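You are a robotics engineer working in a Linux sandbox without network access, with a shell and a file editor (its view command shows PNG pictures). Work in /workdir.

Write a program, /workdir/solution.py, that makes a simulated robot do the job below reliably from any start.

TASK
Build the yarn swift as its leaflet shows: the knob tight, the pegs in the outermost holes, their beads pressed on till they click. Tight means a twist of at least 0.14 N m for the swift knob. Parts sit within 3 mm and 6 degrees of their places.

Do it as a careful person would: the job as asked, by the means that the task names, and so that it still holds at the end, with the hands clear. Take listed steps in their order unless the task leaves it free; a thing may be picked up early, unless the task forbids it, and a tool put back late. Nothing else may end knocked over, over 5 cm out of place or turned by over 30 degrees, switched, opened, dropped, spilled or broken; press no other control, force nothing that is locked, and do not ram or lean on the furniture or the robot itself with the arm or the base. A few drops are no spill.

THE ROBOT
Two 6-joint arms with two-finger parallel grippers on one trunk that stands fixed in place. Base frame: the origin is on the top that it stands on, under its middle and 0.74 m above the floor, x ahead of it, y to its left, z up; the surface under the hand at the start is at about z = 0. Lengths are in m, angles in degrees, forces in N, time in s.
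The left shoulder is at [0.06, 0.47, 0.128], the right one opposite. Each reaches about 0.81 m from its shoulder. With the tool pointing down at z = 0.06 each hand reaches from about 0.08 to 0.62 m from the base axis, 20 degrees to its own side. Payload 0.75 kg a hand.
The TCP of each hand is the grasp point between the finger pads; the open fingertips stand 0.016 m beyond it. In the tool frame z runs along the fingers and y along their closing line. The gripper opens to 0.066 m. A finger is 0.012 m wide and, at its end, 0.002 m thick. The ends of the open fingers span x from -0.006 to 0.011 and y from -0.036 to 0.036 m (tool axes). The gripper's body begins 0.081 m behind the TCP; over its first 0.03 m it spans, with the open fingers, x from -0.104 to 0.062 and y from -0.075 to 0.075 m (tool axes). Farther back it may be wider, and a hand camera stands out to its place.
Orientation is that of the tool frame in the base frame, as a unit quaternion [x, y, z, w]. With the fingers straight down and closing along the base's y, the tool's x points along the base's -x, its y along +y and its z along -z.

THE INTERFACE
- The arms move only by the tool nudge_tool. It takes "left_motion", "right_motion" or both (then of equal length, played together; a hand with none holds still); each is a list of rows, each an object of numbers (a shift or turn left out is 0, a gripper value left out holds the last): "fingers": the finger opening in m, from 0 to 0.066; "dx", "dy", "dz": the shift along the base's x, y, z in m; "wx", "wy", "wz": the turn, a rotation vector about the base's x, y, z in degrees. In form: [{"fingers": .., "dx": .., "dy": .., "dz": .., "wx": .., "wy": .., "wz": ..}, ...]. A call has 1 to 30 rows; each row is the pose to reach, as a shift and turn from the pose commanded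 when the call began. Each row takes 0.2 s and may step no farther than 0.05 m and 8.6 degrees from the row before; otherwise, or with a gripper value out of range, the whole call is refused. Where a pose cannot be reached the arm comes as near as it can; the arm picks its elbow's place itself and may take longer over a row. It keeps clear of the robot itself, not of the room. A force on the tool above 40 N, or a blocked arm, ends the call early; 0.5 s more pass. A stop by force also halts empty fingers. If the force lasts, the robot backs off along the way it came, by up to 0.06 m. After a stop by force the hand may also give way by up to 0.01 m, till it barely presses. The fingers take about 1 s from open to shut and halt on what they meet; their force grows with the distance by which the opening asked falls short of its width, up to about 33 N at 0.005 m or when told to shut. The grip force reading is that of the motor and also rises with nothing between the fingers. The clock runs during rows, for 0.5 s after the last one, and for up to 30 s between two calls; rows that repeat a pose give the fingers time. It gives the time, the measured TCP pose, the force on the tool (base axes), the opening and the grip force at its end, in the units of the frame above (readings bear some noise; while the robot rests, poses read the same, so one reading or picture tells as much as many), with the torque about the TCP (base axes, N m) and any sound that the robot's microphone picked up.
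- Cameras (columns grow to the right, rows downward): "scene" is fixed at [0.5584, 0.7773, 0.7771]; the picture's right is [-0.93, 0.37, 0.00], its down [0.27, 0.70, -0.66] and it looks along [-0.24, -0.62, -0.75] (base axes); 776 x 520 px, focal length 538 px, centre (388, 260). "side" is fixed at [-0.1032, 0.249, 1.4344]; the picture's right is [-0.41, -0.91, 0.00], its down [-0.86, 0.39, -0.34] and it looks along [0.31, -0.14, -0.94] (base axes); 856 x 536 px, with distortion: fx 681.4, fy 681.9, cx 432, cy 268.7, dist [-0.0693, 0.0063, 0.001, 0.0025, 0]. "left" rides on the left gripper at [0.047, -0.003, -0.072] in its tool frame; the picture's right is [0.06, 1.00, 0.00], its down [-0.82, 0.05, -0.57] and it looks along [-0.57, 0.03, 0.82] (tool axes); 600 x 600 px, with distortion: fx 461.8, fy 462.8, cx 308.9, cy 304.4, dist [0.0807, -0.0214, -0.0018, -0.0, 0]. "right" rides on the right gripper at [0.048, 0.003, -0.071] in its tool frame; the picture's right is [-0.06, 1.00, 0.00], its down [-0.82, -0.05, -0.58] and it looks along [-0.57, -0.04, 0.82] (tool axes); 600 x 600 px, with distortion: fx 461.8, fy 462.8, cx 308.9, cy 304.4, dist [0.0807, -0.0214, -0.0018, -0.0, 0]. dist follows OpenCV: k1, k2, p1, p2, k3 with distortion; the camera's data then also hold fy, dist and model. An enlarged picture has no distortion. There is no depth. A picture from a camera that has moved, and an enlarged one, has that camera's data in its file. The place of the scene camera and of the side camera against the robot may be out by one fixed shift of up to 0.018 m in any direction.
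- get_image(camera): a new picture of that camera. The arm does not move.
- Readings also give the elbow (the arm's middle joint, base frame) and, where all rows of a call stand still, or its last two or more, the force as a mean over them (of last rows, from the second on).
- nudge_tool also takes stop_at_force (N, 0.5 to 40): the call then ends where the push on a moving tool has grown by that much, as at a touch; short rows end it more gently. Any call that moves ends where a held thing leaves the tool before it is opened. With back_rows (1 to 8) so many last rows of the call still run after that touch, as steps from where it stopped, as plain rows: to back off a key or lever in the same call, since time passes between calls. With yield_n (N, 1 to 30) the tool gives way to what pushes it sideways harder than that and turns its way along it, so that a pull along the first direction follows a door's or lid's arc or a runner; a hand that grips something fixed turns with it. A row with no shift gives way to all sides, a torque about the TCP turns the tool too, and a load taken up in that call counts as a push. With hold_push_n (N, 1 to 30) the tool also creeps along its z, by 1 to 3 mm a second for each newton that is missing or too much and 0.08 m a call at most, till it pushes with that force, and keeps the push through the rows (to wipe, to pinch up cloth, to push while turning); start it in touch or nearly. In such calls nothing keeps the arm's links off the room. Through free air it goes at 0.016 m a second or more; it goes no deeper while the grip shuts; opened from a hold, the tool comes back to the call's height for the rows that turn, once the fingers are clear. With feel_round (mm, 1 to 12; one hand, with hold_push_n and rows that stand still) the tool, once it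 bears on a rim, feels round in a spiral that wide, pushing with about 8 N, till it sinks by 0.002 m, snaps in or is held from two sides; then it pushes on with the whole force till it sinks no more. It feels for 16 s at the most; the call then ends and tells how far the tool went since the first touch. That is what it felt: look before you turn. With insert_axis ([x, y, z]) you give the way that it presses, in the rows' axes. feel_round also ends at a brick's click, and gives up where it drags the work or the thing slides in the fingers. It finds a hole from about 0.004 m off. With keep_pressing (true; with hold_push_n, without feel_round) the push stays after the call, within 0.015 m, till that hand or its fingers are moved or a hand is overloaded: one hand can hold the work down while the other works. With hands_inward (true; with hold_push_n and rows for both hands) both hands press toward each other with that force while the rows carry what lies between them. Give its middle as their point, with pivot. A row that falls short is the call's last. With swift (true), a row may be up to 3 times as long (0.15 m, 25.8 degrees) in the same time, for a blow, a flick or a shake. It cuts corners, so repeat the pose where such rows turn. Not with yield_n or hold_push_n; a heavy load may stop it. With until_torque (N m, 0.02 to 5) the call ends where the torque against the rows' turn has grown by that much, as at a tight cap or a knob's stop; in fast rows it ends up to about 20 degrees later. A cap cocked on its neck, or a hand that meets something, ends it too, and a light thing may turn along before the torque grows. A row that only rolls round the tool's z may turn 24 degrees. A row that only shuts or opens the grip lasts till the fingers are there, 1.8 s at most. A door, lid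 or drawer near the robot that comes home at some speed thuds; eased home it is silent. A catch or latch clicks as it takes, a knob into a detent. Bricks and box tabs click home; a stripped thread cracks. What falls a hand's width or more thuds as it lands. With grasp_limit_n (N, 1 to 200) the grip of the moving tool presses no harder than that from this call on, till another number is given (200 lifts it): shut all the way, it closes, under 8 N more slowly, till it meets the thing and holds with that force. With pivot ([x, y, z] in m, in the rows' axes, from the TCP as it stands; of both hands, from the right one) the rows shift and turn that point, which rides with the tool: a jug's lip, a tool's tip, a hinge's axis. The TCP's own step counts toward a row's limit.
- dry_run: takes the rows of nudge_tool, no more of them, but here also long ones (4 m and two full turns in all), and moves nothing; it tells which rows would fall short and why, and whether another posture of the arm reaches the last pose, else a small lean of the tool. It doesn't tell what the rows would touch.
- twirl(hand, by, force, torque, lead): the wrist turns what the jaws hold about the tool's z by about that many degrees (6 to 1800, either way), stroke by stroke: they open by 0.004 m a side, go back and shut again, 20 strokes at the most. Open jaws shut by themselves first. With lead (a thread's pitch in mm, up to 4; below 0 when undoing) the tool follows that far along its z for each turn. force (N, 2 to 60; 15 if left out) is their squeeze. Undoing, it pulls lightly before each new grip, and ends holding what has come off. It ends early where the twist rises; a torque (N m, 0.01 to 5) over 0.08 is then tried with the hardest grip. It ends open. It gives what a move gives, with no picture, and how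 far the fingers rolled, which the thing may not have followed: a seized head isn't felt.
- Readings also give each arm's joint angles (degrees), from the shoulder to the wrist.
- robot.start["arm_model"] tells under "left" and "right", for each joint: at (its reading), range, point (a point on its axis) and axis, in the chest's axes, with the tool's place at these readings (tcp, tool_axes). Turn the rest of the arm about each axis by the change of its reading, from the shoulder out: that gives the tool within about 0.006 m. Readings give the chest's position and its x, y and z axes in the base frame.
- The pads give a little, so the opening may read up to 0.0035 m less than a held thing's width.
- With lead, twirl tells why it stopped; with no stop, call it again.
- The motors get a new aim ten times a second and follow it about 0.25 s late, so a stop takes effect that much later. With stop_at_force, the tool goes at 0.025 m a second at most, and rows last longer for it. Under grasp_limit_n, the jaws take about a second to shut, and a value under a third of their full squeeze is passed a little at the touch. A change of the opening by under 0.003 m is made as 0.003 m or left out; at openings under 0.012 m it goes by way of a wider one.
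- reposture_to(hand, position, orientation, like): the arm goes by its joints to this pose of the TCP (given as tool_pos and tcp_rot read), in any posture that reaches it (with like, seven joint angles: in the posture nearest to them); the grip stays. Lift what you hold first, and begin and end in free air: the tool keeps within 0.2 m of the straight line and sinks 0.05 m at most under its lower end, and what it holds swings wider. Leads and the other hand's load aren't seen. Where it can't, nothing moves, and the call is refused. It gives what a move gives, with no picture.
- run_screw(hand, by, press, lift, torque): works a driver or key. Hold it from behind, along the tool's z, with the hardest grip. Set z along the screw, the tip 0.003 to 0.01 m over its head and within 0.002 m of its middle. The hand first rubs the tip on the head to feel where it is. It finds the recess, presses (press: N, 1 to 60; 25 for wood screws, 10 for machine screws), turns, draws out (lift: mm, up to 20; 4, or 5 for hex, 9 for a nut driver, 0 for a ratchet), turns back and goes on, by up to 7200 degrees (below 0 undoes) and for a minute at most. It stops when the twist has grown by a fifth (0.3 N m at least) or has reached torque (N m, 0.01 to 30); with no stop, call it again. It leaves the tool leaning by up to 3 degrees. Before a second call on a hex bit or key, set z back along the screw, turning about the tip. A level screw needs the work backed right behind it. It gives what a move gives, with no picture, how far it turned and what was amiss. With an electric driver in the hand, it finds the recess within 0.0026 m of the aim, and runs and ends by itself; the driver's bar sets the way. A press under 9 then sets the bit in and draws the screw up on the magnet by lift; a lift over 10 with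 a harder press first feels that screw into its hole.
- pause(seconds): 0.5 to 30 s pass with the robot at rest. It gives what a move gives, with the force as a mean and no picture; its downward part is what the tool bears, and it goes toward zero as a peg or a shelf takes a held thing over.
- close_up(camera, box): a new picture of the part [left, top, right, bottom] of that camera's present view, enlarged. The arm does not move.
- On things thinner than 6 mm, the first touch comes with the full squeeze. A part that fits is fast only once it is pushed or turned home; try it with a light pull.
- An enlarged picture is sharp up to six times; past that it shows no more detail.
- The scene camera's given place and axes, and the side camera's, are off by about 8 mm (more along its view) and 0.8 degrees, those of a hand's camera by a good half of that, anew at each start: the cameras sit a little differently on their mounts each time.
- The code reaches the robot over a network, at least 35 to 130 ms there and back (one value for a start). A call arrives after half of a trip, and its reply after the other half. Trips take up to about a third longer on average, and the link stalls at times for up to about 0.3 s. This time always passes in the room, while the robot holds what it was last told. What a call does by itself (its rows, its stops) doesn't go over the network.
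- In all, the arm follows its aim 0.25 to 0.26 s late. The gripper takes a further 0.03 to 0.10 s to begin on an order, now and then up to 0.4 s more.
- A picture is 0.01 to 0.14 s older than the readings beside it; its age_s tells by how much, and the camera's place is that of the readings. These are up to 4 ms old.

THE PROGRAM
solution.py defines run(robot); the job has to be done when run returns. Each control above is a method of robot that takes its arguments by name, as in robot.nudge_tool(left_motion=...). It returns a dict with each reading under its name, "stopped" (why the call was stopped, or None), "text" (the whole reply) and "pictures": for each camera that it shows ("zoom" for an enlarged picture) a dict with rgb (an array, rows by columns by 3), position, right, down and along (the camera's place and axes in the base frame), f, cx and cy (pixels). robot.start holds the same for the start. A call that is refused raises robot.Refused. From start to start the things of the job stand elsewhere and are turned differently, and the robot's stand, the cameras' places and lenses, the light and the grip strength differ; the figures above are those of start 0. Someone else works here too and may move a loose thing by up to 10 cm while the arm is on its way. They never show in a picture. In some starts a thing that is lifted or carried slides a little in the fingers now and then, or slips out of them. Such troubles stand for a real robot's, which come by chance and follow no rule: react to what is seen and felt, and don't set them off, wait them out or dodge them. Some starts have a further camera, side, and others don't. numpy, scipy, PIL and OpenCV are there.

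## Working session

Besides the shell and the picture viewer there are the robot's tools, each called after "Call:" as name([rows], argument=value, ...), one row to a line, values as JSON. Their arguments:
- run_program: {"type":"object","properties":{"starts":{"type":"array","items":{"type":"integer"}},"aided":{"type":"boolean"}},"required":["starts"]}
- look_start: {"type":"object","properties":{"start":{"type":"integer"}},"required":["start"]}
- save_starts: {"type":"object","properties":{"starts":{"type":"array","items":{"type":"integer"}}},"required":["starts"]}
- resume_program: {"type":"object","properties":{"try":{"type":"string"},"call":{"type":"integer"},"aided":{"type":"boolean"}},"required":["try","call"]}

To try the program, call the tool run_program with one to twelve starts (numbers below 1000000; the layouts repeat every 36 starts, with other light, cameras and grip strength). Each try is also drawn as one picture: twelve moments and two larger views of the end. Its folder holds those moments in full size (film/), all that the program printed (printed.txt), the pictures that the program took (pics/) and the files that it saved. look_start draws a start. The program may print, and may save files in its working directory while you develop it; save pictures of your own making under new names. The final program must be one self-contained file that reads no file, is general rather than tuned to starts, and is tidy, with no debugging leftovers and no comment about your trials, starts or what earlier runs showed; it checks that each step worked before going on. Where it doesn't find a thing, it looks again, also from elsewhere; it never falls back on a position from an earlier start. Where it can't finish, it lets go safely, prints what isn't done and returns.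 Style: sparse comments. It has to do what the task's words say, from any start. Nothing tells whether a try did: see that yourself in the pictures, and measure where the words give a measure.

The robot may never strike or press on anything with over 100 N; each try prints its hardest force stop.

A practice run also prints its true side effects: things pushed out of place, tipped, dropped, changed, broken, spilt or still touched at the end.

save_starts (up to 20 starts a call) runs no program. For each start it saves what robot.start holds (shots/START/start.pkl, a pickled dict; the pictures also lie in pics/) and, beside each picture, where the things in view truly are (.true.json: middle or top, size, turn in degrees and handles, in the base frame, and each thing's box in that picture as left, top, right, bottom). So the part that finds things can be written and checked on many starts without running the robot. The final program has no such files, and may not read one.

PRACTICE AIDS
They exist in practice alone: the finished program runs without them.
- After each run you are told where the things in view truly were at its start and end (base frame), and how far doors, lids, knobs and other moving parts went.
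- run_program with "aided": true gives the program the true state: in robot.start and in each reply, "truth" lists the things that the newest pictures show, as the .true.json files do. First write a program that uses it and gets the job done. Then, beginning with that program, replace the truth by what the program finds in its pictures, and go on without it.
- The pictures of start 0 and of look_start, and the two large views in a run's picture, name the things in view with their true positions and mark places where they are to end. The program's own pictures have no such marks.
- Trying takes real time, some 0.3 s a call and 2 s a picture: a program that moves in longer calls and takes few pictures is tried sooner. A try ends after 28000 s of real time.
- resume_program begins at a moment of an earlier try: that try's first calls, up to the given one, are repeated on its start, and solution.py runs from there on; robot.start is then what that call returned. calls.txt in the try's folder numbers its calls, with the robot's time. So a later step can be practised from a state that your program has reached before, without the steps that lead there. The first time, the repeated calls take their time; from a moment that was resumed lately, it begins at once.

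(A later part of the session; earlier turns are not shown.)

```bash
cd /workdir; sed -n 296,540p src/f_job.py
```

```text
        arm.carry()
        trace('put', part, arm=arm, tilt=tilt, cost=placing.cost, miss=part.middle() - X, pitch=180 - tilt_of(R))
        part.lay(part.middle(), bearing(part.R[:, 2]), tilt)
        part.unsure |= part.kind == 'bead' and leaning > 25
        self.release(arm, hover(R))
        if not self.confirm(self.look(arm), part):
            self.search(part)

    def choose_site(self):
        """Where the foot should stand: in reach of both hands, with room for the cross to turn."""
        start, sites = self.foot.p, self.foot.p + grid(.26, .01)
        small = [part for part in self.loose if not part.is_bar and part.kind != 'peg']
        first_peg = min(self.find('peg'), key=lambda peg: norm(peg.p - start))
        balls = self.obstacles(without=[first_peg, *small, *self.swift])
        balls = balls[norm(balls[:, :2] - start[:2]) < .5]
        low, high = balls[balls[:, 2] < .03], balls[abs(balls[:, 2] - .1) < .025 + balls[:, 3]]

        def way(X):
            return segment_distance(X * FLAT, start, sites[:, None])

        sliding = (way(low[:, :3]) - low[:, 3]).min(1) - .065
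        turning = (cdist(sites[:, :2], high[:, :2]) - high[:, 3]).min(1) - SWEEP
        reach = {arm: norm((sites - arm.shoulder) * FLAT) for arm in self.arms}
        bars = np.mean([part.p for part in self.loose if part.is_bar], axis=0)
        helper = min(self.arms, key=lambda arm: norm(arm.shoulder - bars))
        cost = (2 * norm(sites - start) + .3 * (norm(sites - start) > 0)
                + 1000 * np.maximum(min(sliding[len(sites) // 2], .012) - sliding, 0)
                + 300 * np.maximum(.014 - turning, 0) + 15 * np.maximum(.04 - turning, 0)
                + 200 * np.maximum(reach[helper] - .535, 0) + 200 * np.maximum(reach[self.other(helper)] - .61, 0)
                + 10 * np.maximum(np.maximum(*reach.values()) - .52, 0) + .5 * (np.maximum(*reach.values()) > .54)
                + .3 * (way(np.array([part.p for part in small])) < .095).sum(1)
                + .45 * (norm(sites - first_peg.p * FLAT) < SWEEP + .02))
        return sites[cost.argmin()]

    def builders(self, part, site):
        """The arms that may mount a part; pegs and beads need the other one to steady the cross."""
        near = [arm for arm in self.arms if norm((arm.shoulder - site) * FLAT) < .552]
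        return near if part.kind == 'knob' else self.arms if part.kind in SEATS else [self.other(arm) for arm in near]

    def plan_mount(self, part, site, balls):
        if part.kind not in SEATS:
            # With the hand pitched far the other way, its camera would see a peg end on.
            pitches = (*range(0, -51, -10), 10) if part.kind == 'peg' else PITCHES
            return self.plan(part, balls, None, self.builders(part, site), pitches=pitches)
        return self.plan(part, balls, site + SPINDLE_TOP * UP, self.builders(part, site),
                         (0, .022, SEATS[part.kind] - SPINDLE_TOP), [0] if part.kind == 'knob' else PITCHES)

    def handy(self, part, site, stand_in=None):
        """Whether a part is out of the foot's way and can be taken when its turn comes."""
        if norm(site - self.foot.p) > .005 and segment_distance(part.p, self.foot.p, site) < .075 + part.shape.radius:
            return False
        levels = {'column': [], 'ring': [], 'bead': np.arange(.09, .19, .016)}.get(part.kind, [.09])
        if len(levels) and norm(part.p - site) < SWEEP:
            return False
        if part.fallen():
            return False
        gone = [other for other in self.loose if list(KIT).index(other.kind) < list(KIT).index(part.kind)]
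        balls = np.vstack([self.obstacles(without=[part, stand_in, *gone, *self.swift]), Part('foot', site).balls(),
                           *[ball_ring(site + z * UP, SWEEP - .005, .012) for z in levels]])
        plan = self.plan_mount(part, site, balls)
        return plan is not None and plan.cost < (4 if stand_in else 9)

    def free_spots(self, part, site):
        """Bare places on the table, off the foot's way, with the roomy ones near the part first."""
        cells = self.table.cells[::4, ::4].reshape(-1, 3)
        cells = cells[self.table.at(self.table.room, cells) > .07]
        balls = self.obstacles(without=[part])
        balls = balls[balls[:, 2] < .1]
        room = (cdist(cells[:, :2], balls[:, :2]) - balls[:, 3]).min(1)
        reach = np.min([abs(norm((cells - arm.shoulder) * FLAT) - .35) for arm in self.builders(part, site)], axis=0)
        roomy = SWEEP if part.is_bar else .07 + .06 * part.fallen()
        cost = norm(cells - part.p) + 3 * np.maximum(reach - .12, 0) + 6 * np.maximum(roomy - room, 0)
        free = (room > .04) & (segment_distance(cells, self.foot.p, site) > .11)
        return cells[free][np.argsort(cost[free])]

    def spots_for(self, part, site, arms):
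        """Handy spots to which one of these arms can bring a part, then those where the other hand can take over."""
        def within(arms, spot):
            return any(norm((spot - arm.shoulder) * FLAT) < (.55 if part.kind == 'knob' else .66) for arm in arms)

        def can_bring(spot):
            return arms[0].load is part or part.fallen() or self.plan(part, balls, spot, arms)

        balls, taker = self.obstacles(without=[part]), [self.other(arms[0])]
        spots = [spot for spot in self.free_spots(part, site) if within(arms, spot)]
        outer = [spot for spot in spots if norm(spot - site) > SWEEP + .06 and within(self.builders(part, site), spot)]
        for spot in outer[:40]:
            if self.handy(Part(part.kind, spot, rot_z(bearing(part.R[:, 0]))), site, part) and can_bring(spot):
                yield spot
        for spot in [spot for spot in spots if len(arms) == 1 and within(taker, spot)][:40]:
            if can_bring(spot) and self.plan(Part(part.kind, spot), balls, None, taker):
                yield spot

    def clear_away(self, part, site):
        """Moves a part to a handy spot; tells whether there was a way to."""
        def plan(target, arms):
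            return self.plan(part, self.obstacles(without=[part]), target, arms)

        reaching = [arm for arm in self.arms if part.fallen() or plan(None, [arm])]
        spot = next(self.spots_for(part, site, reaching), None) if reaching else None
        trace('away', part, spot=spot)
        if spot is not None:
            arm = self.pick(part, lambda: plan(spot, self.arms))
            arm.rise(.02)
            self.put_down(arm, spot)
        return spot is not None

    def slide_foot(self, site):
        foot, was = self.foot, self.foot.p.copy()
        arm = self.pick(foot, lambda: self.plan(foot, self.obstacles(without=[foot]), site, rises=(0, .04, .09)))
        if norm(foot.p - was) < .01:
            arm.reach(arm.offset, site, arm.pose()[1], .004, FLAT)
            arm.relax()
            arm.carry()
            foot.p, foot.R = foot.p * FLAT, np.eye(3)
        self.release(arm, .095)
        if not self.confirm(self.look_at(arm, foot.p), foot):
            self.search(foot)

    def make_room(self):
        """Clears the place where the swift is to stand, and slides the foot there."""
        site = self.choose_site()
        movable = [part for part in self.loose if not part.is_bar and part.kind != 'peg']
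        for _ in range(14):
            trace('site', self.foot, site=site)
            awkward = next((part for part in movable if not self.handy(part, site)), None)
            if awkward:
                if not self.clear_away(awkward, site):
                    movable.remove(awkward)
            elif norm(site - self.foot.p) > .005:
                self.slide_foot(site)
                site = self.choose_site()
                site = site if norm(site - self.foot.p) > .015 else self.foot.p
            else:
                return

    def hub(self):
        return self.foot.p + (SEATS['teal arm'] + Bar.height / 2) * UP

    def cross_yaw(self):
        return bearing(self.find('teal arm', self.swift)[0].R[:, 0])

    def spin(self, parts, angle):
        for part in parts:
            part.shift(self.hub(), np.r_[0, 0, 0, 0, 0, angle])

    def track(self, view, shift=0, swing=0):
        """Updates where the swift stands and how its cross is turned and tipped; tells how well it fits."""
        cross, others = self.cross(), self.loose + self.swift
        post = [part for part in self.swift if part not in cross]
        if shift:
            relocate([view], post, shift, others)
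        met = fit([view], post, [.0015, .0015, 0, 0, 0, 0], others)
        if cross:
            bars, was = [part for part in cross if part.is_bar], copy(cross[0])
            back = self.hub() - was.world(Bar.height / 2 * UP)
            for bar in bars:
                bar.p = bar.p + back
            angles, scores = np.arange(-swing, swing + .1, 1.5), []
            for angle in angles:
                self.spin(bars, angle)
                scores.append(sum(view.match(bar, np.zeros((1, 3)))[0] for bar in bars) - abs(angle) / 1000)
                self.spin(bars, -angle)
            self.spin(bars, angles[np.argmax(scores)])
            met = fit([view], bars, [.0005, .0005, .0004, 1.5, 1.5, 2], others, self.hub(), reaches=(12, 8, 5, 3, 2))
            drift = (bars[0].world(Bar.height / 2 * UP) - self.hub()) * FLAT
            for part in post * int(met > .6 and norm(drift) > .003):
                part.p = part.p + drift
            excess = unit(np.cross(bars[0].R[:, 2], UP)) * max(tilt_of(bars[0].R) - PLAY - .5, 0)
            for bar in bars:
                bar.shift(self.hub(), np.r_[0, 0, 0, excess])
            for part in cross[len(bars):]:
                part.p, part.R = bars[0].world(was.local(part.p)), bars[0].R @ was.R.T @ part.R
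        trace('track', self.foot, met=met, cross=cross, drift=drift if cross else 0)
        return met

    def sight(self, arm, needed=.5):
        """Measures the load and the swift in one picture."""
        view = self.look(arm)
        self.check_load(view)
        if self.track(view) < .7 and self.track(view, 0, 3) < needed and self.track(view, .012, 12) < needed:
            raise Failed('the swift is not where it was')
        return view

    def aim(self, arm, place, depth):
        """Brings the load just over the mouth that lies depth above its place; returns that mouth and the tool axes."""
        X, R = place.world(depth * UP), self.upright(arm, place.R[:, 2])
        if place.kind == 'orange arm':
            R = rot_z(wrap(bearing(place.R[:, 0]) - bearing(R @ arm.load_axes[:, 0]), 180)) @ R
        arm.move(X + .006 * UP - R @ arm.offset, R, .007)
        arm.settle(arm.offset, X + .004 * UP, .0006, .002)
        trace('aim', arm.load, arm=arm, miss=arm.point(arm.offset) - X, X=X)
        return X, R

    def insert(self, arm, seat, depth, short, tries):
        """Feels the load into a mouth that lies depth above its seat, then slides it to that short of the seat."""
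        load = arm.load
        for _ in range(4):
            self.sight(arm)
            if load.kind != 'peg' and (arm.slid() > .012 or tilt_of(load.R) > 14):
                break
            X, R = self.aim(arm, seat(), depth)
            entered = arm.rub(arm.offset, X, tries)
            trace('in' if entered else 'out', load, arm=arm, miss=arm.point(arm.offset) - X, x=R[:2, 0] / 100)
            if entered:
                self.lower(arm, seat().world(short * UP), R, tries)
                self.sight(arm, .25)
                miss = seat().local(load.p) - short * UP
                trace('down', load, miss=miss)
                if max(norm(miss[:2]), miss[2]) < .0035:
                    return seat()
            arm.move(X + .026 * UP - R @ arm.offset, R, .007)
        raise Failed(f'the {load.kind} would not go on')

    def perch(self, arm, end):
        """Lets a bead down over its pin, without the rubbing that would roll it in the fingers."""
        bead = arm.load
        # The picture is least sure along the tool's x.
        for aside in 0, .001, -.001, 0, .0005, -.0005:
            tip = self.spot_tip(end, self.sight(arm))
            if bead.unsure:
                break
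            X, R = self.aim(arm, tip.moved(aside * arm.pose()[1][:, 0]), PIN)
            entered = arm.peck(arm.offset, X)
            trace('in' if entered else 'out', bead, arm=arm, miss=arm.point(arm.offset) - X, x=R[:2, 0] / 100)
            if entered:
                self.lower(arm, tip.world(.002 * UP), R, 0)
                self.check_load(self.look(arm))
                trace('down', bead, miss=tip.local(bead.p))
                if tip.local(bead.p)[2] < .005 and not bead.unsure:
                    return tip
            arm.move(X + stand_off(bead, R) - R @ arm.offset, R, .007)
        bead.unsure = True
        raise Failed('the bead would not go on')

    def lower(self, arm, X, R, tries):
        """Slides the engaged load down to X, working it free where it catches."""
        caught = 0
        while arm.point(arm.offset)[2] > X[2] + .0025 and caught < tries // 2:
            P = arm.point(arm.offset)
            z = max(X[2] - .003, P[2] - (.035 if P[2] < SPINDLE_STEP - .004 else .016))
            arm.move(X * FLAT + z * UP - R @ arm.offset, R, .008)
            P = arm.point(arm.offset)
            trace('lower', arm.load, arm=arm, miss=P - X)
            if P[2] < max(z + .005, X[2] + .0025):
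```

```bash
cd /workdir; sed -n 540,772p src/f_job.py
```

```text
            if P[2] < max(z + .005, X[2] + .0025):
                continue
            caught += 1
            arm.relax()
            if arm.load.kind == 'orange arm' and caught % 2 == 0:
                arm.press(.006)
                for angle in 3, -6, 9, -6:
                    arm.roll(angle, 2)
            else:
                arm.rub(arm.offset, X * FLAT + P[2] * UP, 4)

    def shows(self, view, part):
        """Whether the view shows a part of the swift in its place; a bead may lean aside with its peg."""
        guess, others = copy(part), [other for other in self.loose + self.swift if other is not part]
        lean, is_bead = 1.5 * (part.kind == 'peg'), part.kind == 'bead'
        if is_bead:
            relocate([view], [guess], .008, others, .001)
        met = fit([view], [guess], [.001, .001, .001, lean, lean, part.is_bar], others, reaches=(10, 7, 4, 2.5, 2))
        trace('seated', guess, met=met, d=guess.p - part.p)
        # A peg has the colour of the arm behind it.
        coloured = part.kind == 'peg' or view.match(guess, np.zeros((1, 3)), others)[0] > .4
        if not coloured or met < part.shape.plain or abs(guess.p - part.p)[2] > (.007 if is_bead else .0035):
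            return False
        if is_bead:
            part.p = guess.p + (guess.p - view.p) * (part.p - guess.p)[2] / (guess.p - view.p)[2]
        return True

    def leave(self, arm, place, rise):
        """Lets go of the load, and counts it as mounted if it is then seen in its place."""
        part = arm.load
        arm.relax()
        self.release(arm, rise)
        self.mount(part, place)
        view = self.look(arm)
        self.track(view, .006, 6)
        if not self.shows(view, part):
            self.unmount(part)
            raise Failed(f'the {part.kind} is not in its place')

    def mount(self, part, place):
        part.p, part.R = place.p, place.R
        self.loose.remove(part)
        self.swift.append(part)

    def on_spindle(self, part):
        return part.kind not in ('peg', 'bead') and norm((part.p - self.foot.p) * FLAT) < .008 and part.p[2] < SPINDLE_TOP

    def tap(self, bar):
        """Presses down the high side of a bar that has caught aslant on the spindle."""
        arm, tips = self.lookouts(bar.p)[0], np.array([.002, 0, .016])
        X = bar.world(np.r_[np.sign(bar.R[2, 0]) * .035, np.clip(bar.R[2, 1] / 5, -.009, .009), Bar.height])
        R = self.approach(arm, X, tips, .02, [bar, *self.swift], .008)
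        arm.move(X * FLAT + (SEATS[bar.kind] + Bar.height - .006) * UP - R @ tips, R, .004)
        arm.rise(.05)

    def adopt(self, part):
        """Counts a part as mounted if it has turned up in its place."""
        if part.kind in SEATS:
            seat = Part(part.kind, self.foot.p + SEATS[part.kind] * UP, rot_z(bearing(part.R[:, 0])))
            if part.kind == 'knob':
                seat.p[2] = np.clip(part.p[2], seat.p[2], SPINDLE_TOP - .002)
            if norm(part.p - seat.p) < .004 and tilt_of(part.R) < (4 if part.is_bar else 8):
                self.mount(part, seat)
            elif part.is_bar and self.on_spindle(part) and part.p[2] < seat.p[2] + .012:
                part.lost = True
                self.tap(part)
                raise Failed(f'the {part.kind} is caught on the spindle')
            return
        group, place = (self.pegs, self.hole) if part.kind == 'peg' else (self.beads, self.tip)
        for end in set(range(4) if part.kind == 'peg' else self.pegs) - set(group):
            if norm(part.p - place(end).p) < .008 and not part.fallen():
                group[end], part.unsure = part, False
                self.mount(part, part)

    def unmount(self, part):
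        self.swift.remove(part)
        self.loose.append(part)
        self.pegs, self.beads = ({end: other for end, other in group.items() if other is not part} for group in (self.pegs, self.beads))
        part.lost = True

    def tall(self):
        """Balls around whatever stands as high as the cross."""
        balls = self.obstacles(without=self.swift)
        return balls[abs(balls[:, 2] - .09) < .01 + balls[:, 3]]

    def room(self, balls, yaw, bars=2):
        """How far the balls are, from above, from a cross so turned."""
        halves = [SWEEP * heading(yaw + 90 * k) for k in range(bars)]
        return max(min((segment_distance((balls[:, :3] - self.foot.p) * FLAT, -half, half) - balls[:, 3]).min()
                       for half in halves) - Bar.width / 2, .001)

    def bar_yaws(self, bar):
        """Directions in which to lay a bar on the spindle."""
        if bar.kind == 'orange arm':
            return self.cross_yaw() + np.array([90, 270])
        tall, second = self.tall(), self.find('orange arm')[0].balls()
        return min(range(0, 180, 5), key=lambda yaw: 1 / self.room(tall, yaw) + 1 / self.room(second, yaw, 1)) + np.array([0, 180])

    def stack(self, kind):
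        """Puts a part over the spindle."""
        if not self.find(kind):
            return
        if kind == 'column':
            self.make_room()
        part = self.find(kind)[0]
        arm = self.pick(part, lambda: self.plan_mount(part, self.foot.p, self.obstacles(without=[part])))
        arm.rise(.02)
        R = self.upright(arm)
        turns = self.bar_yaws(part) - bearing(R @ arm.load_axes[:, 0]) if part.is_bar else ANY_TURN
        yaw = 0

        def seat():
            return Part(kind, self.foot.p + SEATS[kind] * UP, rot_z(self.cross_yaw() + 90 if kind == 'orange arm' else yaw))

        placing = self.placing(arm, self.foot.p + SPINDLE_TOP * UP, arm.offset, R, opening_for(part), self.obstacles(arm, self.swift),
                               turns, (0, .022, SEATS[kind] - SPINDLE_TOP), -160 * (kind == 'knob'))
        if placing is NOWHERE:
            raise Failed(f'no room to mount the {kind}')
        self.travel(arm, arm.solve(placing.p + .022 * UP, placing.R))
        yaw = bearing(placing.R @ arm.load_axes[:, 0])
        depth = SPINDLE_TOP - SEATS[kind] - Bar.height / 2 * (kind == 'orange arm')
        place = self.start_thread(arm, seat, depth) if kind == 'knob' else self.insert(arm, seat, depth, LET_GO.get(kind, 0), 8)
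        self.leave(arm, place, max(.135 - arm.pose()[0][2], 0) + .025)

    def start_thread(self, arm, seat, depth):
        """Feels the knob onto the spindle and gives it its first turn, until it has sunk onto the thread."""
        knob = arm.load
        for _ in range(3):
            self.sight(arm)
            if arm.slid() > .012 or tilt_of(knob.R) > 14:
                break
            X, _ = self.aim(arm, seat(), depth)
            arm.rub(arm.offset, X, 8, .0012)
            trace('in', knob, arm=arm, miss=arm.point(arm.offset) - X)
            arm.press(.004)
            roll = arm.command[5]
            if arm.roll(162 - roll, 14, until_torque=.12):
                # Cocked on the thread: undo the turn.
                arm.roll(roll - arm.command[5], 14)
            arm.relax()
            self.sight(arm, .25)
            if knob.p[2] < SPINDLE_TOP - .0012:
                return seat().moved(.006 * UP)
            arm.roll(roll - arm.command[5], 14)
            arm.rise(.018, .007)
        knob.unsure = True
        raise Failed('the knob has not taken the thread')

    def screw(self):
        """Turns the knob home, stroke by stroke."""
        self.stack('knob')
        knob = self.find('knob', self.swift)[0]
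        arm = min(self.arms, key=lambda arm: norm(arm.pose()[0] - knob.p) if norm(arm.pose()[0] - knob.p) < .1
                  else norm(arm.shoulder - knob.p))
        offset, idle = UP * (knob.hold.height + knob.hold.bite), []
        q = arm.solve(knob.p + offset + .02 * UP, tool_axes(bearing(knob.p - arm.shoulder)))
        self.travel(arm, np.r_[q[:5], -160], .05)
        for _ in range(12):
            view = self.look(arm)
            if self.track(view, .009, 6) < .5:
                raise Failed('the swift is not where it was')
            met = fit([view], [knob], [0, 0, .001, 0, 0, 0])
            trace('knob', knob, met=met, arm=arm)
            if not self.shows(view, knob):
                self.unmount(knob)
                raise Failed('the knob has come off')
            R = align(arm.pose()[1][:, 2], -UP) @ arm.pose()[1]
            arm.move(knob.p + offset, R)
            arm.settle(offset, knob.p, .0006, .002)
            if abs(arm.grip(0) - knob.hold.width) > .005:
                raise Failed('the knob was not gripped')
            if knob.unsure and not idle:
                arm.press(.004)
            stopped = arm.roll(162 - arm.command[5], 14, until_torque=.12)
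            trace('stroke', knob, arm=arm, stopped=stopped)
            if stopped:
                break
            idle.append(arm.read('wrist_torque')[2])
            knob.p = knob.p - .001 * UP
            arm.grip(.05)
            arm.roll(-160 - arm.command[5])
        else:
            raise Failed('the knob does not get tight')
        twist = 0
        for _ in range(6):
            if twist < .2:
                arm.roll(2, 1)
                twist = arm.read('wrist_torque')[2] - np.median(idle or [.15])
                trace('tight', knob, arm=arm)
        arm.relax()
        arm.grip(.05)
        arm.rise(.04)
        knob.p = self.foot.p + SEATS['knob'] * UP
        view = self.look(arm)
        self.track(view, .012, 12)
        if twist < .2 or not self.shows(view, knob):
            raise Failed('the knob is not tight')

    def straddle(self, angle):
        """The pose of a hand over the arm of the cross that points that way."""
        return self.hub() + GRIP_ON_ARM * heading(angle) + .012 * UP, tool_axes(angle + 180)

    def swing(self, arm, end, toward):
        """Straddles that end of the cross and turns it to a bearing."""
        for _ in range(3):
            p, R = self.straddle(self.cross_yaw() + 90 * end)
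            self.travel(arm, arm.solve(p + .04 * UP, R), .044)
            view = self.look(arm)
            if self.track(view, 0, 15) > .4:
                break
            self.track(view, .009, 45)
        else:
            raise Failed('the cross is not where it was')
        start = self.cross_yaw() + 90 * end
        angle = wrap(toward - start)
        arm.move(*self.straddle(start))
        arm.follow([[arm.joints(), *[arm.solve(*self.straddle(a)) for a in start + np.linspace(0, angle, 20)]]], .008)
        self.spin(self.cross(), angle)

    def uncover(self, part):
        """Turns the cross, as far as it turns freely, until a part beneath it lies midway between two arms."""
        if len(self.cross()) < 2 or norm(part.p - self.foot.p) > SWEEP + .1 or part.p[2] > .05:
            return
        arm, yaw, tall = self.lookouts(self.foot.p)[0], self.cross_yaw(), self.tall()
        least = min(self.room(tall, yaw), .008)
        angles = [a for end in (90, -90) for a in takewhile(lambda a: self.room(tall, yaw + a) >= least, range(0, end, end // 18))]
        angle = max(angles, key=lambda a: self.room(part.balls(), yaw + a) - abs(a) / 1e4)
        if angle:
            end = round((bearing(arm.shoulder - self.foot.p) - yaw - angle / 2) / 90)
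            self.swing(arm, end, yaw + 90 * end + angle)
            arm.rise(.04)
            self.track(self.look(arm), 0, 12)
```

```bash
cd /workdir; cat src/d_find.py
```

```text
class Table:
    """The table from above: where it is bare, and where the leaflets and the wall stand."""
    CELL = .005

    def __init__(self, views):
        self.cells = np.moveaxis(np.mgrid[-.1:.8:self.CELL, -.7:.7:self.CELL, 0:1][..., 0], 0, -1)
        bare, white, count = np.zeros((3, *self.cells.shape[:2]))
        for view in views:
            u = view.project(self.cells)
            seen = view.at(view.free, u) & (norm(self.cells - view.p) < 3 * view.p[2])
            bare = np.maximum(bare, seen * view.share('table', u))
            white, count = white + seen * view.share('white', u), count + seen
        bare = cv2.morphologyEx(np.uint8(bare > .6), cv2.MORPH_OPEN, np.ones((3, 3)))
        paper = cv2.blur((white / np.maximum(count, 1) > .3) * 1., (7, 7)) > .3
        paper = np.uint8(paper & (bare == 0) & (self.cells[..., 0] > .33))
        paper = cv2.morphologyEx(paper, cv2.MORPH_OPEN, np.ones((7, 15)))
        self.depth = np.cumsum(np.maximum.accumulate(paper), axis=0) * self.CELL
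        _, labels, stats, _ = cv2.connectedComponentsWithStats(bare & (self.depth == 0))
        top = cv2.findNonZero(np.uint8(labels == 1 + stats[1:, 4].argmax()))
        self.top = cv2.fillConvexPoly(np.zeros_like(bare), cv2.convexHull(top), 1) & (self.depth < .012)
        self.room = cv2.distanceTransform(self.top, cv2.DIST_L2, 5) * self.CELL
        self.bare = bare > 0

    def at(self, image, X):
        i = np.rint((X - self.cells[0, 0])[..., :2] / self.CELL).astype(int)
        i = np.clip(i, 0, np.array(image.shape) - 1)
        return image[i[..., 0], i[..., 1]]

    def balls(self, parts):
        """The wall, the leaflets that lean back by 30 degrees, and whatever else covers the table apart from these parts."""
        far = self.cells[self.top > 0][:, 0].max()
        wall = [(far + .052, y, z, .06) for y in np.arange(-.7, .71, .05) for z in np.arange(.02, .45, .05)]
        depth, cells = ndimage.maximum_filter1d(self.depth, 5)[::2, ::4], self.cells[::2, ::4]
        slope = (depth > 0) & (depth < .165) & (cells[..., 0] < far - .02)
        leaflets = np.c_[cells[slope][:, :2] + [.006, 0], depth[slope] * np.sqrt(3), np.full(slope.sum(), .01)]
        covered = (self.top > 0) & ~self.bare & (self.depth == 0)
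        for part in parts:
            half = part.R[:, 0] * (part.shape.radius - .014) * part.is_bar
            reach = .028 if part.is_bar else part.shape.radius + .014
            covered &= (segment_distance(self.cells, part.p - half, part.p + half) > reach) | (part.kind == 'peg')
        covered = cv2.erode(np.uint8(covered), np.ones((3, 3)))
        cells = self.cells[::2, ::2][cv2.dilate(covered, np.ones((2, 2)))[::2, ::2] > 0]
        return np.vstack([wall, leaflets, np.c_[cells + .013 * UP, np.full(len(cells), .007)]])


def merit(views, part, others=(), lean=None):
    """Fits a part, on the table unless a lean is allowed; tells from 0 to 1 how well its edges and colours agree."""
    views = [view for view in views if len(view.outline(part, others)[0]) >= 8]
    if not views:
        return 0
    if lean is None:
        swing = 3 * (part.is_bar or part.fallen() and part.kind != 'bead')
        edges = fit(views, [part], [.004, .004, 0, 0, 0, swing], others, part.middle(), reaches=(6, 4, 3, 2)[not swing:])
    else:
        edges = fit(views, [part], [.005] * 3 + [lean] * 3, others, part.middle(), reaches=(12, 9, 6, 4, 3, 2))
    colours = sorted(view.match(part, np.zeros((1, 3)), others)[0] for view in views)
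    return edges * max(np.mean(colours[len(colours) // 2:]), 0)


def peaks(places, scores, floor, apart):
    out = []
    for i in np.argsort(-scores):
        if scores[i] < floor:
            break
        if all(norm(places[i] - places[j]) > apart for j in out):
            out.append(i)
    return out


def round_places(views, models, table):
    """Likely places of a part that rests as one of these models does at the origin."""
    model, cells = models[0], np.mgrid[-.1:.75:.0025, -.7:.7:.0025, 0:1].reshape(3, -1).T
    cells = cells[table.at(table.room, cells) > 0]
    inner = cells + UP * (.012 if model.kind == 'foot' else model.middle()[2] * 1.2)
    total = np.zeros((len(models), len(cells)))
    for view in views:
        coloured = cv2.dilate(view.classes[..., CLASSES.index(model.shape.colour)], np.ones((9, 9))) * view.free
        likely = np.flatnonzero((view.at(coloured, view.project(inner)) > 150) & (norm(cells - view.p) < .7))
        tiles = np.floor(cells[likely] / .08) @ [100, 1, 0]
        for tile in np.unique(tiles):
            members = likely[tiles == tile]
            middle = cells[members].mean(0)
            total[:, members] += np.maximum([view.match(m.moved(middle), cells[members] - middle) for m in models], 0) ** 2
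    return [models[total[:, i].argmax()].moved(cells[i]) for i in peaks(cells, total.max(0), .2, .02)[:12]]


def bar_places(views, kind, table, fallen):
    shape, X = SHAPES[kind], table.cells + UP * Bar.height
    colours, total = 0, 1e-3
    for view in views:
        u = view.project(X)
        weight = view.at(view.free, u) * view.p[2] ** 4 / norm(X - view.p) ** 6
        colours, total = colours + weight * [view.share(shape.band, u), view.share('wood', u)], total + weight
    band, wood = np.float32(colours / total * table.top)
    around, scores, yaws = grid(.171, table.CELL).reshape(69, 69, 3).transpose(1, 0, 2), [], np.arange(0, 180, 2)
    for yaw in yaws:
        x, y, _ = np.moveaxis(abs(around @ rot_z(yaw)), -1, 0)
        on, banded = (x < shape.radius) & (y < shape.width / 2), (x > Bar.BAND[0]) & (x < Bar.BAND[1])
        scores.append(np.prod([cv2.filter2D(image, -1, np.float32(mask / mask.sum()))
                               for image, mask in ((band, on & banded), (wood, on & ~banded))], axis=0).ravel())
    cells, scores = table.cells.reshape(-1, 3), np.array(scores)
    places = [Part(kind, cells[i], rot_z(yaws[scores[:, i].argmax()])) for i in peaks(cells, scores.max(0), .08, .05)[:3]]
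    places = [roll for place in places for roll in (place.rolls() if fallen else [place])]
    for place in places:
        fit(views, [place], [.005, .005, 0, 0, 0, 3], reaches=(10, 7))
    return places


def blobs(views, colour, table, known):
    """Points in space at which the views agree on a colour that no known part accounts for."""
    cells, votes = table.cells[:, :, None] + np.arange(.005, .2, .01)[:, None] * UP, 0
    for view in views:
        fresh = np.uint8(view.free)
        for ball in (ball for part in known if part.shape.colour in colour for ball in part.balls()):
            radius = (ball[3] + .003) * view.f[0] / norm(ball[:3] - view.p)
            cv2.circle(fresh, np.clip(view.project(ball[:3]), -5000, 5000).astype(int).tolist(), int(radius), 0, -1)
        votes = votes + view.at(fresh * (view.classes[..., CLASSES.index(colour)] / 255 - .5), view.project(cells))
    labels = ndimage.label((votes > .6) & (table.room[..., None] > 0))[0]
    weights = np.bincount(labels.ravel(), votes.ravel() * (labels.ravel() > 0))
    return [np.average(cells[labels == k], 0, votes[labels == k] ** 3) for k in np.argsort(-weights)[:4] if weights[k] > 3]


def places_aloft(views, kind, table, known, hints):
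    """Likely places of a part that leans against other things or lies on them."""
    model = Part(kind, np.zeros(3)).lay(0, 0, 0)
    if model.is_bar:
        groups = [((a + b) / 2, [turn(roll * unit(b - a)) @ align(heading(0), unit(b - a)) for roll in range(0, 360, 15)])
                  for a, b in combinations(blobs(views, model.shape.band, table, known), 2) if abs(norm(b - a) - .115) < .025]
    else:
        tilts = range(0, {'bead': 1, 'peg': 181, 'knob': 181}.get(kind, 91), 15)
        turns = [rot_z(toward) @ rot_y(tilt) for tilt in tilts
                 for toward in np.linspace(0, 360, int(1 + 18 * heading(tilt)[1]), endpoint=False)]
        spots = [hint.middle() + .006 * UP for hint in hints] + blobs(views, model.shape.colour, table, known)
        groups = [(spot, turns) for spot in spots]
    places = []
    for spot, turns in groups:
        guesses = [copy(model).shift(model.middle(), np.r_[spot - model.middle(), turn_of(R)]) for R in turns]
        places += likeliest(views[-3:], guesses, grid(.012, .004, np.eye(3)), 6 + 6 * model.is_bar, known)
    things, open_ground = np.vstack([other.balls() for other in known]), ndimage.binary_erosion(table.bare, iterations=3)
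    for place in places:
        place.hold = BAR_ON_EDGE if place.is_bar and abs(place.R[2, 1]) > abs(place.R[2, 2]) else place.hold
        place.score = merit(views, place, known, 6 * (kind != 'bead')) - .08
        own = place.balls()
        gap = (cdist(own[:, :3], things[:, :3]) - own[:, 3:] - things[:, 3]).min()
        # It needs something to lean on.
        place.score -= .17 * (gap > .008 and table.at(open_ground, own[:, :3]).all())
    level = [copy(place).face(UP) for place in sorted(places, key=lambda place: -place.score)[:2] if not place.is_bar]
    for place in level:
        place.score = merit(views, place, known, 0) - .03
    return places + level


def detect(views, wanted, table, known=(), fallen=False):
    """Finds the wanted number of each kind of part on the table, apart from the known ones."""
    places = []
    for kind in sorted(set(wanted) | ({'bead', 'collar'} if {'bead', 'collar'} & set(wanted) else set())):
        model = Part(kind, .009 * UP * (kind == 'peg'))
        places += bar_places(views, kind, table, fallen) if model.is_bar else round_places(views, [model], table)
        if fallen and kind in wanted and kind not in ('foot', 'bead') and not model.is_bar:
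            places += round_places(views, [copy(model).lay(0, toward, 90) for toward in range(0, 180, 10)], table)
        if fallen and kind == 'knob':
            places += round_places(views, [end_for_end(model)], table)
    for place in places:
        place.score = merit(views, place, known)
        if fallen and place.kind == 'peg':
            # The table's edge looks like a lying peg, and a standing one hardly shows against its holder.
            place.score += -.3 * (table.at(table.room, place.middle()) < .012) if place.fallen() else .1
    taken = []
    for place in sorted(places, key=lambda place: -place.score):
        if place.score > .18 and all(norm((place.middle() - other.middle())[:2]) > .015 or other.p[2] > .03
                                     for other in [*known, *taken]):
            taken.append(place)
    return [place for kind, count in wanted.items() for place in [t for t in taken if t.kind == kind][:count]]


def find_bore(views, part, others):
    """The direction of the dark bore of the knob or of a bead; None if the views do not show a bead's."""
    is_bead = part.kind == 'bead'
    ways = unit(np.random.default_rng(0).normal(size=(4000, 3))) if is_bead else np.array([-part.R[:, 2], part.R[:, 2]])
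    across = unit(np.cross(ways, [.3, .9, .1]))
    around = np.array([np.cos(a) * across + np.sin(a) * np.cross(ways, across) for a in np.arange(12) * np.pi / 6])
    scores = np.zeros(len(ways))
    for view in views:
        seen = copy(part)
        if fit([view], [seen], [.004, .004, .004, 0, 0, 0], others, reaches=(6, 4, 3, 2)) < .5 * part.shape.plain:
            continue
        centres = seen.middle() + ways * part.shape.height / 2
        light = np.log(cv2.GaussianBlur(view.rgb.max(2), (0, 0), 1) + 10.)
        inner, outer = (view.at(light, view.project(X)) for X in (centres + .0028 * around, centres + .006 * around))
        facing = (unit(view.p - centres) * ways).sum(1)
        darkness = np.percentile(outer, 25, axis=0) - np.percentile(inner, 75, axis=0)
        scores += (np.maximum(darkness, 0) - .15) * (facing > .35) * view.sees(centres)
    trace('bore', part, score=scores.max(), way=ways[scores.argmax()] / 1000)
    if not is_bead:
        return ways[scores.argmax()]
    weights = np.maximum(scores - .7 * scores.max(), 0) * (ways @ ways[scores.argmax()] > .9)
    return unit(weights @ ways) if scores.max() > .2 else None


def end_for_end(part):
    return copy(part).face(-part.R[:, 2])


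def relocate(views, parts, reach, others=(), step=.0015):
    """Shifts parts that stand on the table to where their colours fit best."""
    shifts = grid(reach, step)
    scores = sum(view.match(part, shifts, [*parts, *others]) for view in views for part in parts)
    best = shifts[np.argmax(scores - .1 * norm(shifts) / reach)]
    for part in parts:
        part.p = part.p + best


def likeliest(views, guesses, shifts, count, others=()):
    """The few guesses whose colours fit best, each moved by its best shift."""
    scores = np.array([sum(view.match(guess, shifts, others) for view in views) - 2 * norm(shifts) for guess in guesses])
    return [guesses[i].moved(shifts[scores[i].argmax()]) for i in np.argsort(-scores.max(1))[:count]]


def fit_load(view, part):
    """Fits the part that the camera's own hand holds, however it has slid; returns the share of its outline met."""
    view, (p, R), shape = view.between_fingers(), view.arm.pose(), part.shape
    pads, long = p + R[:, 2] * part.hold.bite, part.is_bar or shape.height > .04
    usual = len(view.outline(part)[0]) + 1

    def held(guess):
        middle = guess.world(UP * np.clip(guess.local(pads)[2], 0, shape.height))
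        ahead, across, along = (middle - pads) @ R
        return abs(across) < .005 and abs(ahead - .002) < shape.radius + .002 and -.012 < along < .008

    def refine(guess, lean, reaches):
        guess, lean = copy(guess), lean * (part.kind != 'bead')
        fit([view], [guess], [.003, .001 + lean / 3000, .003, lean, lean, part.is_bar], (), pads, R, reaches)
        met = fit([view], [guess], [.002, .001, .002, long, 2 * long, part.is_bar], (), pads, R, (4, 3, 2, 2))
        shown = min(len(view.outline(guess)[0]) / usual, 1)
        return met * shown * held(guess) - .08 * (lean > 0 and not long), guess

    slid, = likeliest([view], [part], grid(.008, .001, R.T[::2]), 1)
    fits = [refine(part, 0, ()), refine(slid, 0, (12, 8, 5)), refine(slid, 3, (14, 9, 6, 4))]
    fits += [refine(guess, 3, (25, 18, 12, 8, 5)) for guess in (part, slid) if long]
    if max(met for met, _ in fits) < shape.plain + .1 * long:
        guesses = [part.moved(depth * R[:, 2]).shift(pads, np.r_[0, 0, 0, angles])
                   for angles in grid(30 * (part.kind != 'bead'), 7.5, R.T[:2]) for depth in np.arange(-.01, shape.height, .01)]
        guesses = likeliest([view], [part, *filter(held, guesses)], grid(.007, .003, R.T), 16)
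        fits += [(met - .05, guess) for met, guess in (refine(guess, 6, (25, 18, 12, 8, 5)) for guess in guesses)]
    met, best = max(fits, key=lambda entry: entry[0])
    part.p, part.R = best.p, best.R
    return met
```

```bash
cd /workdir; cat src/b_shapes.py; sed -n 1,110p src/a_arm.py
```

```text
class Shape:
    """A solid with its origin in the middle of its underside."""
    colour, height, radius, plain = '', 0, 0, .5

    def paint(self, P):
        return np.full(len(P), CLASSES.index(self.colour))

    def entry(self, origin, directions):
        """How far along each ray the solid is first met; infinite for a miss."""
        middle, reach = UP * self.height / 2, np.hypot(self.radius, self.height / 2)
        nearest = directions @ (middle - origin)
        t = nearest[:, None] + np.linspace(-reach, reach, int(np.clip(reach / .0008, 30, 130)))
        hit = self.inside(origin + directions[:, None] * t[..., None]) & (t > 0)
        return np.where(hit, t, np.inf).min(1)


class Turned(Shape):
    def __init__(self, colour, millimetres, plain=.5):
        self.colour, self.profile, self.plain = colour, np.array(millimetres) / 1000, plain
        self.radius, self.height = self.profile.max(0)
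        self.outer = self.profile[:self.profile[:, 1].argmax() + 1]

    def inside(self, P, skin=.0004):
        z = P[..., 2]
        r = np.interp(z, self.outer[:, 1] + np.arange(len(self.outer)) * 1e-9, self.outer[:, 0])
        return (z > self.outer[0, 1] + skin) & (z < self.height - skin) & (np.hypot(P[..., 0], P[..., 1]) < r - skin)

    def edges(self, eye, step):
        """Points and tangents of the outline and the sharp edges that face the eye."""
        profile, runs = self.profile, np.diff(self.profile, axis=0)
        normals = unit(runs[:, ::-1] * [1, -1])
        away, toward = norm(eye[:2]), np.arctan2(eye[1], eye[0])
        points, tangents = [], []
        for i, (r, z) in enumerate(profile[1:-1], 1):
            a = np.linspace(0, 2 * np.pi, int(np.clip(2 * np.pi * r / step, 14, 200)), endpoint=False)
            below, above = (normals[j, 0] * (away * np.cos(a) - r) + normals[j, 1] * (eye[2] - z) > 0 for j in (i - 1, i))
            convex, sharp = normals[i - 1] @ runs[i] < 0, normals[i - 1] @ normals[i] < .8
            a = a[(below != above) & convex | below & above & sharp] + toward
            points.append(np.c_[r * np.cos(a), r * np.sin(a), np.full(len(a), z)])
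            tangents.append(np.c_[-np.sin(a), np.cos(a), 0 * a])
        for (r, z), run, normal in zip(profile, runs, normals):
            k = (normal[0] * r - normal[1] * (eye[2] - z)) / (normal[0] * away + 1e-12)
            n = int(norm(run) / step + .5)
            if run[1] > 0 and abs(k) < 1 and n:
                for a in toward + np.arccos(k), toward - np.arccos(k):
                    lift = np.array([[np.cos(a), np.sin(a), 0], UP])
                    points.append(([r, z] + run * (np.arange(n)[:, None] + .5) / n) @ lift)
                    tangents.append(np.tile(unit(run @ lift), (n, 1)))
        return np.vstack(points), np.vstack(tangents)

    @lru_cache
    def balls(self):
        z = np.linspace(self.outer[0, 1] + .004, self.height - .004, int(self.height / .009) + 1)
        r = np.interp(z, self.outer[:, 1], self.outer[:, 0])
        return np.array([[*(max(b - .006, 0) * heading(a)[:2]), h, min(b, .006)] for h, b in zip(z, r)
                         for a in np.linspace(0, 360, int(b / .0025) if b > .008 else 1, endpoint=False)])


class Bead(Shape):
    colour, height, radius = 'yellow', .024, .0131
    middle = UP * .012

    def inside(self, P, skin=.0004):
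        return (norm(P - self.middle) < self.radius - skin) & (P[..., 2] > skin)

    def edges(self, eye, step):
        sight, k = unit(eye - self.middle), self.radius / norm(eye - self.middle)
        u = unit(np.cross(sight, [.3, .9, .1]))
        v = np.cross(sight, u)
        a = np.linspace(0, 2 * np.pi, int(np.clip(2 * np.pi * self.radius / step, 14, 200)), endpoint=False)[:, None]
        P = self.middle + self.radius * (k * sight + np.sqrt(1 - k * k) * (np.cos(a) * u + np.sin(a) * v))
        return P[P[:, 2] > 0], (np.cos(a) * v - np.sin(a) * u)[P[:, 2] > 0]

    def balls(self):
        return np.array([[*self.middle, self.radius]])


class Bar(Shape):
    """An arm of the cross, along its x axis."""
    colour, height, radius, width = 'wood', .016, .165, .028
    NOTCH, BAND, HOLES = .0142, (.0404, .0745), (.09, .12, .15)

    def __init__(self, band, notch_up):
        self.band, self.notch_up = band, notch_up
        L, W, H, N = self.radius, self.width / 2, self.height, self.NOTCH
        floor, roof = (0, H / 2) if notch_up else (H / 2, H)
        lines = []
        for x in 1, -1:
            for y in 1, -1:
                side = (0, y, 0)
                lines += [((x * N, y * W, H), (x * L, y * W, H), UP, side), ((x * N, y * W, 0), (x * L, y * W, 0), -UP, side),
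                          ((0, y * W, roof), (x * N, y * W, roof), UP, side), ((0, y * W, floor), (x * N, y * W, floor), -UP, side),
                          ((x * L, y * W, 0), (x * L, y * W, H), (x, 0, 0), side)]
                lines += [((x * b, y * W, 0), (x * b, y * W, H), side, side) for b in self.BAND]
            lines += [((x * L, -W, H), (x * L, W, H), UP, (x, 0, 0)), ((x * L, -W, 0), (x * L, W, 0), -UP, (x, 0, 0))]
            lines += [((x * b, -W, z), (x * b, W, z), up, up) for b in self.BAND for z, up in ((H, UP), (0, -UP))]
            lines += [((x * N, -W, H * notch_up), (x * N, W, H * notch_up), UP if notch_up else -UP, (-x, 0, 0))]
        self.lines = np.array(lines, float)
        self.holes = [(0, roof, .00415), (0, floor, .00415)] + [(x * h, H - .0003, .00505) for x in (1, -1) for h in self.HOLES]

    def paint(self, P):
        banded = (abs(P[:, 0]) > self.BAND[0]) & (abs(P[:, 0]) < self.BAND[1])
        return np.where(banded, CLASSES.index(self.band), CLASSES.index('wood'))

    def inside(self, P, skin=.0004):
        x, y, z = abs(P[..., 0]), abs(P[..., 1]), P[..., 2] - self.height / 2
        notch = (x < self.NOTCH + skin) & ((z if self.notch_up else -z) > -skin)
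        return (x < self.radius - skin) & (y < self.width / 2 - skin) & (abs(z) < self.height / 2 - skin) & ~notch

    def edges(self, eye, step):
        points, tangents = [], []
        for a, b, one, other in self.lines:
            facing = (eye - a) @ one > 0, (eye - a) @ other > 0
            n = int(norm(b - a) / step + .5)
            if n and (facing[0] != facing[1] or facing[0] and one @ other > 0):
                points.append(a + (b - a) * (np.arange(n)[:, None] + .5) / n)
                tangents.append(np.tile(unit(b - a), (n, 1)))
        a = np.arange(14) * np.pi / 7
        for x, z, r in self.holes:
            points.append(np.c_[x + r * np.cos(a), r * np.sin(a), np.full(14, z)])
            tangents.append(np.c_[-np.sin(a), np.cos(a), 0 * a])
        return np.vstack(points), np.vstack(tangents)

    @lru_cache
    def balls(self):
        return np.array([[x, y, .008, .009] for x in np.linspace(-.157, .157, 27) for y in (-.006, .006)])


# Brightness, red against blue and green against both, as logarithms over the table's colour; then their spreads.
COLOURS = {
    'table': (0, 0, 0, .2, .05, .025),
    'green': (-.5, .14, .15, .22, .06, .035),
    'wood': (-.15, .85, .03, .25, .12, .025),
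    'yellow': (-.28, 1.36, .32, .28, .17, .06),
    'purple': (-.5, .3, -.42, .22, .08, .08),
    'white': (.25, .33, 0, .2, .06, .025),
    'teal': (-.37, -.49, .35, .25, .22, .1),
    'orange': (-.2, 1.24, -.08, .25, .14, .03),
    'brown': (-.62, .89, -.01, .16, .07, .02),
    'black': (-1.2, .24, -.01, .35, .08, .03),
}
CLASSES = [*COLOURS, 'shaded wood']

SHAPES = {
    'foot': Turned('green', [(0, 0), (65, 1.2), (65, 9.2), (62, 11), (26, 17), (22.8, 21.7), (3.9, 22), (3.9, 116.5),
                             (2.8, 118), (0, 118)]),
    'column': Turned('wood', [(0, 0), (20, 0), (20, 8), (14, 16), (14, 34), (20, 42), (20, 50), (4.15, 50), (4.15, 49)]),
    'ring': Turned('white', [(0, 0), (19.8, .2), (19.9, 8.7), (4.15, 9), (4.15, 8)]),
    'teal arm': Bar('teal', True),
    'orange arm': Bar('orange', False),
    'collar': Turned('yellow', [(0, 0), (11.6, 0), (11.9, 8.4), (4.15, 9), (4.15, 8)]),
    'knob': Turned('purple', [(0, 0), (17, 0), (17, 16), (14, 20), (0, 20)], .27),
    'peg': Turned('wood', [(0, 11), (8, 11), (8, 19), (7, 23), (7, 81), (4, 81), (4, 88), (3.3, 89), (0, 89)]),
    'bead': Bead(),
}
PEG_WITH_TENON = Turned('shaded wood', [(0, 0), (4.2, 0), (4.9, 1), (4.9, 11), *SHAPES['peg'].profile[1:] * 1000])

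# Where a part is held: its width there, the height on the part and how far beyond the TCP the pads touch.
Hold = namedtuple('Hold', 'width height bite')
HOLDS = {
    'foot': Hold(.008, .056, .01), 'column': Hold(.04, .005, .0125), 'ring': Hold(.04, .005, .0125),
    'teal arm': Hold(.028, .005, .0125), 'orange arm': Hold(.028, .012, .01), 'collar': Hold(.024, .005, .0125),
    'knob': Hold(.033, .01, .009), 'peg': Hold(.014, .034, .01), 'bead': Hold(.026, .012, .007),
}
BAR_ON_EDGE = Hold(.016, .008, .016)
# The parts on the spindle in their order, and the heights of their undersides.
SEATS = {'column': .022, 'ring': .072, 'teal arm': .081, 'orange arm': .081, 'collar': .097, 'knob': .107}
KIT = {**dict.fromkeys(SEATS, 1), 'peg': 4, 'bead': 4}


class Part:
    def __init__(self, kind, p, R=None):
        self.kind, self.shape, self.hold = kind, SHAPES[kind], HOLDS[kind]
        self.is_bar = isinstance(self.shape, Bar)
        self.p, self.R = np.array(p, float), np.eye(3) if R is None else R
        self.tries, self.cramped, self.lost, self.unsure = 0, 0, False, False

    def world(self, P):
        return P @ self.R.T + self.p

    def local(self, X):
        return (X - self.p) @ self.R

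    def middle(self):
        return self.world(UP * self.shape.height / 2)

    def fallen(self):
        return tilt_of(self.R) > 25

    def moved(self, shift):
        part = copy(self)
        part.p = self.p + shift
        return part

    def lay(self, spot, toward, tilt):
        """Rests the part on the table, with its axis tilted toward a bearing."""
        self.shape = PEG_WITH_TENON if self.kind == 'peg' else self.shape
        self.hold = BAR_ON_EDGE if self.is_bar and tilt == 90 else HOLDS[self.kind]
        self.R, half = align(self.R[:, 2], rot_z(toward) @ rot_y(tilt) @ UP) @ self.R, self.shape.height / 2
        aside = Bar.width / 2 if self.is_bar else self.shape.radius
        self.p = spot * FLAT + UP * (aside if tilt % 180 else half) - self.R[:, 2] * half
        return self

    def rolls(self):
        """A bar as it would lie on each of its four faces."""
        bars = [copy(self).shift(self.middle(), np.r_[0, 0, 0, angle * self.R[:, 0]]) for angle in range(0, 360, 90)]
        return [bar.lay(self.middle(), bearing(bar.R[:, 2]), 90 * round(tilt_of(bar.R) / 90)) for bar in bars]

    def face(self, axis):
        """Turns the part about its middle until it points that way."""
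        return self.shift(self.middle(), np.r_[0, 0, 0, turn_of(align(self.R[:, 2], axis))])

    def shift(self, pivot, motion):
        R = turn(motion[3:])
        self.p, self.R = pivot + R @ (self.p - pivot) + motion[:3], R @ self.R
        return self

    def balls(self):
        balls = self.shape.balls()
        return np.c_[self.world(balls[:, :3]), balls[:, 3]]

"""Builds the yarn swift with two soft arms, guided by their hand cameras. Metres and degrees."""
from collections import namedtuple
from contextlib import suppress
from copy import copy
from functools import lru_cache, partial
from itertools import chain, combinations, product, takewhile

import cv2
import numpy as np
from scipy import ndimage
from scipy.optimize import least_squares
from scipy.spatial.distance import cdist
from scipy.spatial.transform import Rotation

UP = np.array([0., 0., 1.])
FLAT = np.array([1., 1., 0.])
OPEN = .066


class Failed(Exception):
    """A step did not work."""


def norm(v):
    return np.linalg.norm(v, axis=-1)


def unit(v):
    return v / np.maximum(norm(v), 1e-12)[..., None]


def wrap(angle, period=360):
    return (angle + period / 2) % period - period / 2


def heading(angle):
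    return np.array([np.cos(np.radians(angle)), np.sin(np.radians(angle)), 0.])


def bearing(v):
    return np.degrees(np.arctan2(v[1], v[0]))


def rot_z(angle):
    c, s, _ = heading(angle)
    return np.array([[c, -s, 0], [s, c, 0], [0, 0, 1]])


def rot_y(angle):
    c, s, _ = heading(angle)
    return np.array([[c, 0, s], [0, 1, 0], [-s, 0, c]])


def turn(vector):
    return cv2.Rodrigues(np.radians(np.asarray(vector, float)))[0]


def turn_of(R):
    return Rotation.from_matrix(R).as_rotvec(degrees=True)


def tilt_of(R):
    return np.degrees(np.arccos(np.clip(R[2, 2], -1, 1)))


def tilt_between(A, B):
    return np.degrees(np.arccos(np.clip((np.sum(A * B) - 1) / 2, -1, 1)))


def align(a, b):
    """The smallest rotation that takes the direction a to b."""
    return turn(unit(np.cross(a, b + [1e-9, 3e-9, 2e-9])) * np.degrees(np.arccos(np.clip(a @ b, -1, 1))))


def segment_distance(X, a, b):
    t = np.clip(((X - a) * (b - a)).sum(-1) / np.maximum(norm(b - a) ** 2, 1e-12), 0, 1)
    return norm(X - a - t[..., None] * (b - a))


def ball_line(a, b, radius, count):
    return np.c_[np.linspace(a, b, count), np.full(count, radius)]


def ball_ring(middle, reach, radius):
    around = np.linspace(0, 360, int(5 * reach / radius), endpoint=False)
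    return np.array([[*(middle + reach * heading(a)), radius] for a in around])


def tool_axes(azimuth, pitch=0.):
    """Fingers down, closing across the azimuth; a negative pitch points them along it."""
    return rot_z(azimuth) @ rot_y(pitch) @ np.diag([-1., 1., -1.])


def camera_axes(picture):
    u, _, v = np.linalg.svd(np.array([picture['right'], picture['down'], picture['along']], float).T)
    return u @ v


@lru_cache
def hand_boxes(gap):
    """Lowest and highest corners of boxes around the hand, in tool axes."""
    z = np.array([16, 9, 1, -10, -26, -46, -70])
    grown, y = np.minimum((16 - z[1:]) / 58, 1), gap * 500
    boxes = [((-4 - 24 * g, side * y, low), (8 + 20 * g, side * (y + 2 + 25 * g), high))
             for g, low, high in zip(grown, z[1:], z) for side in (1, -1)]
    boxes += [((-25, -75, -98), (25, 75, -70)), ((25, -14, -95), (63, 14, -72)),
              ((-120, -25, -140), (0, 25, -90)), ((-42, -42, -230), (42, 42, -98))]
    return np.min(boxes, 1) / 1000, np.max(boxes, 1) / 1000
```

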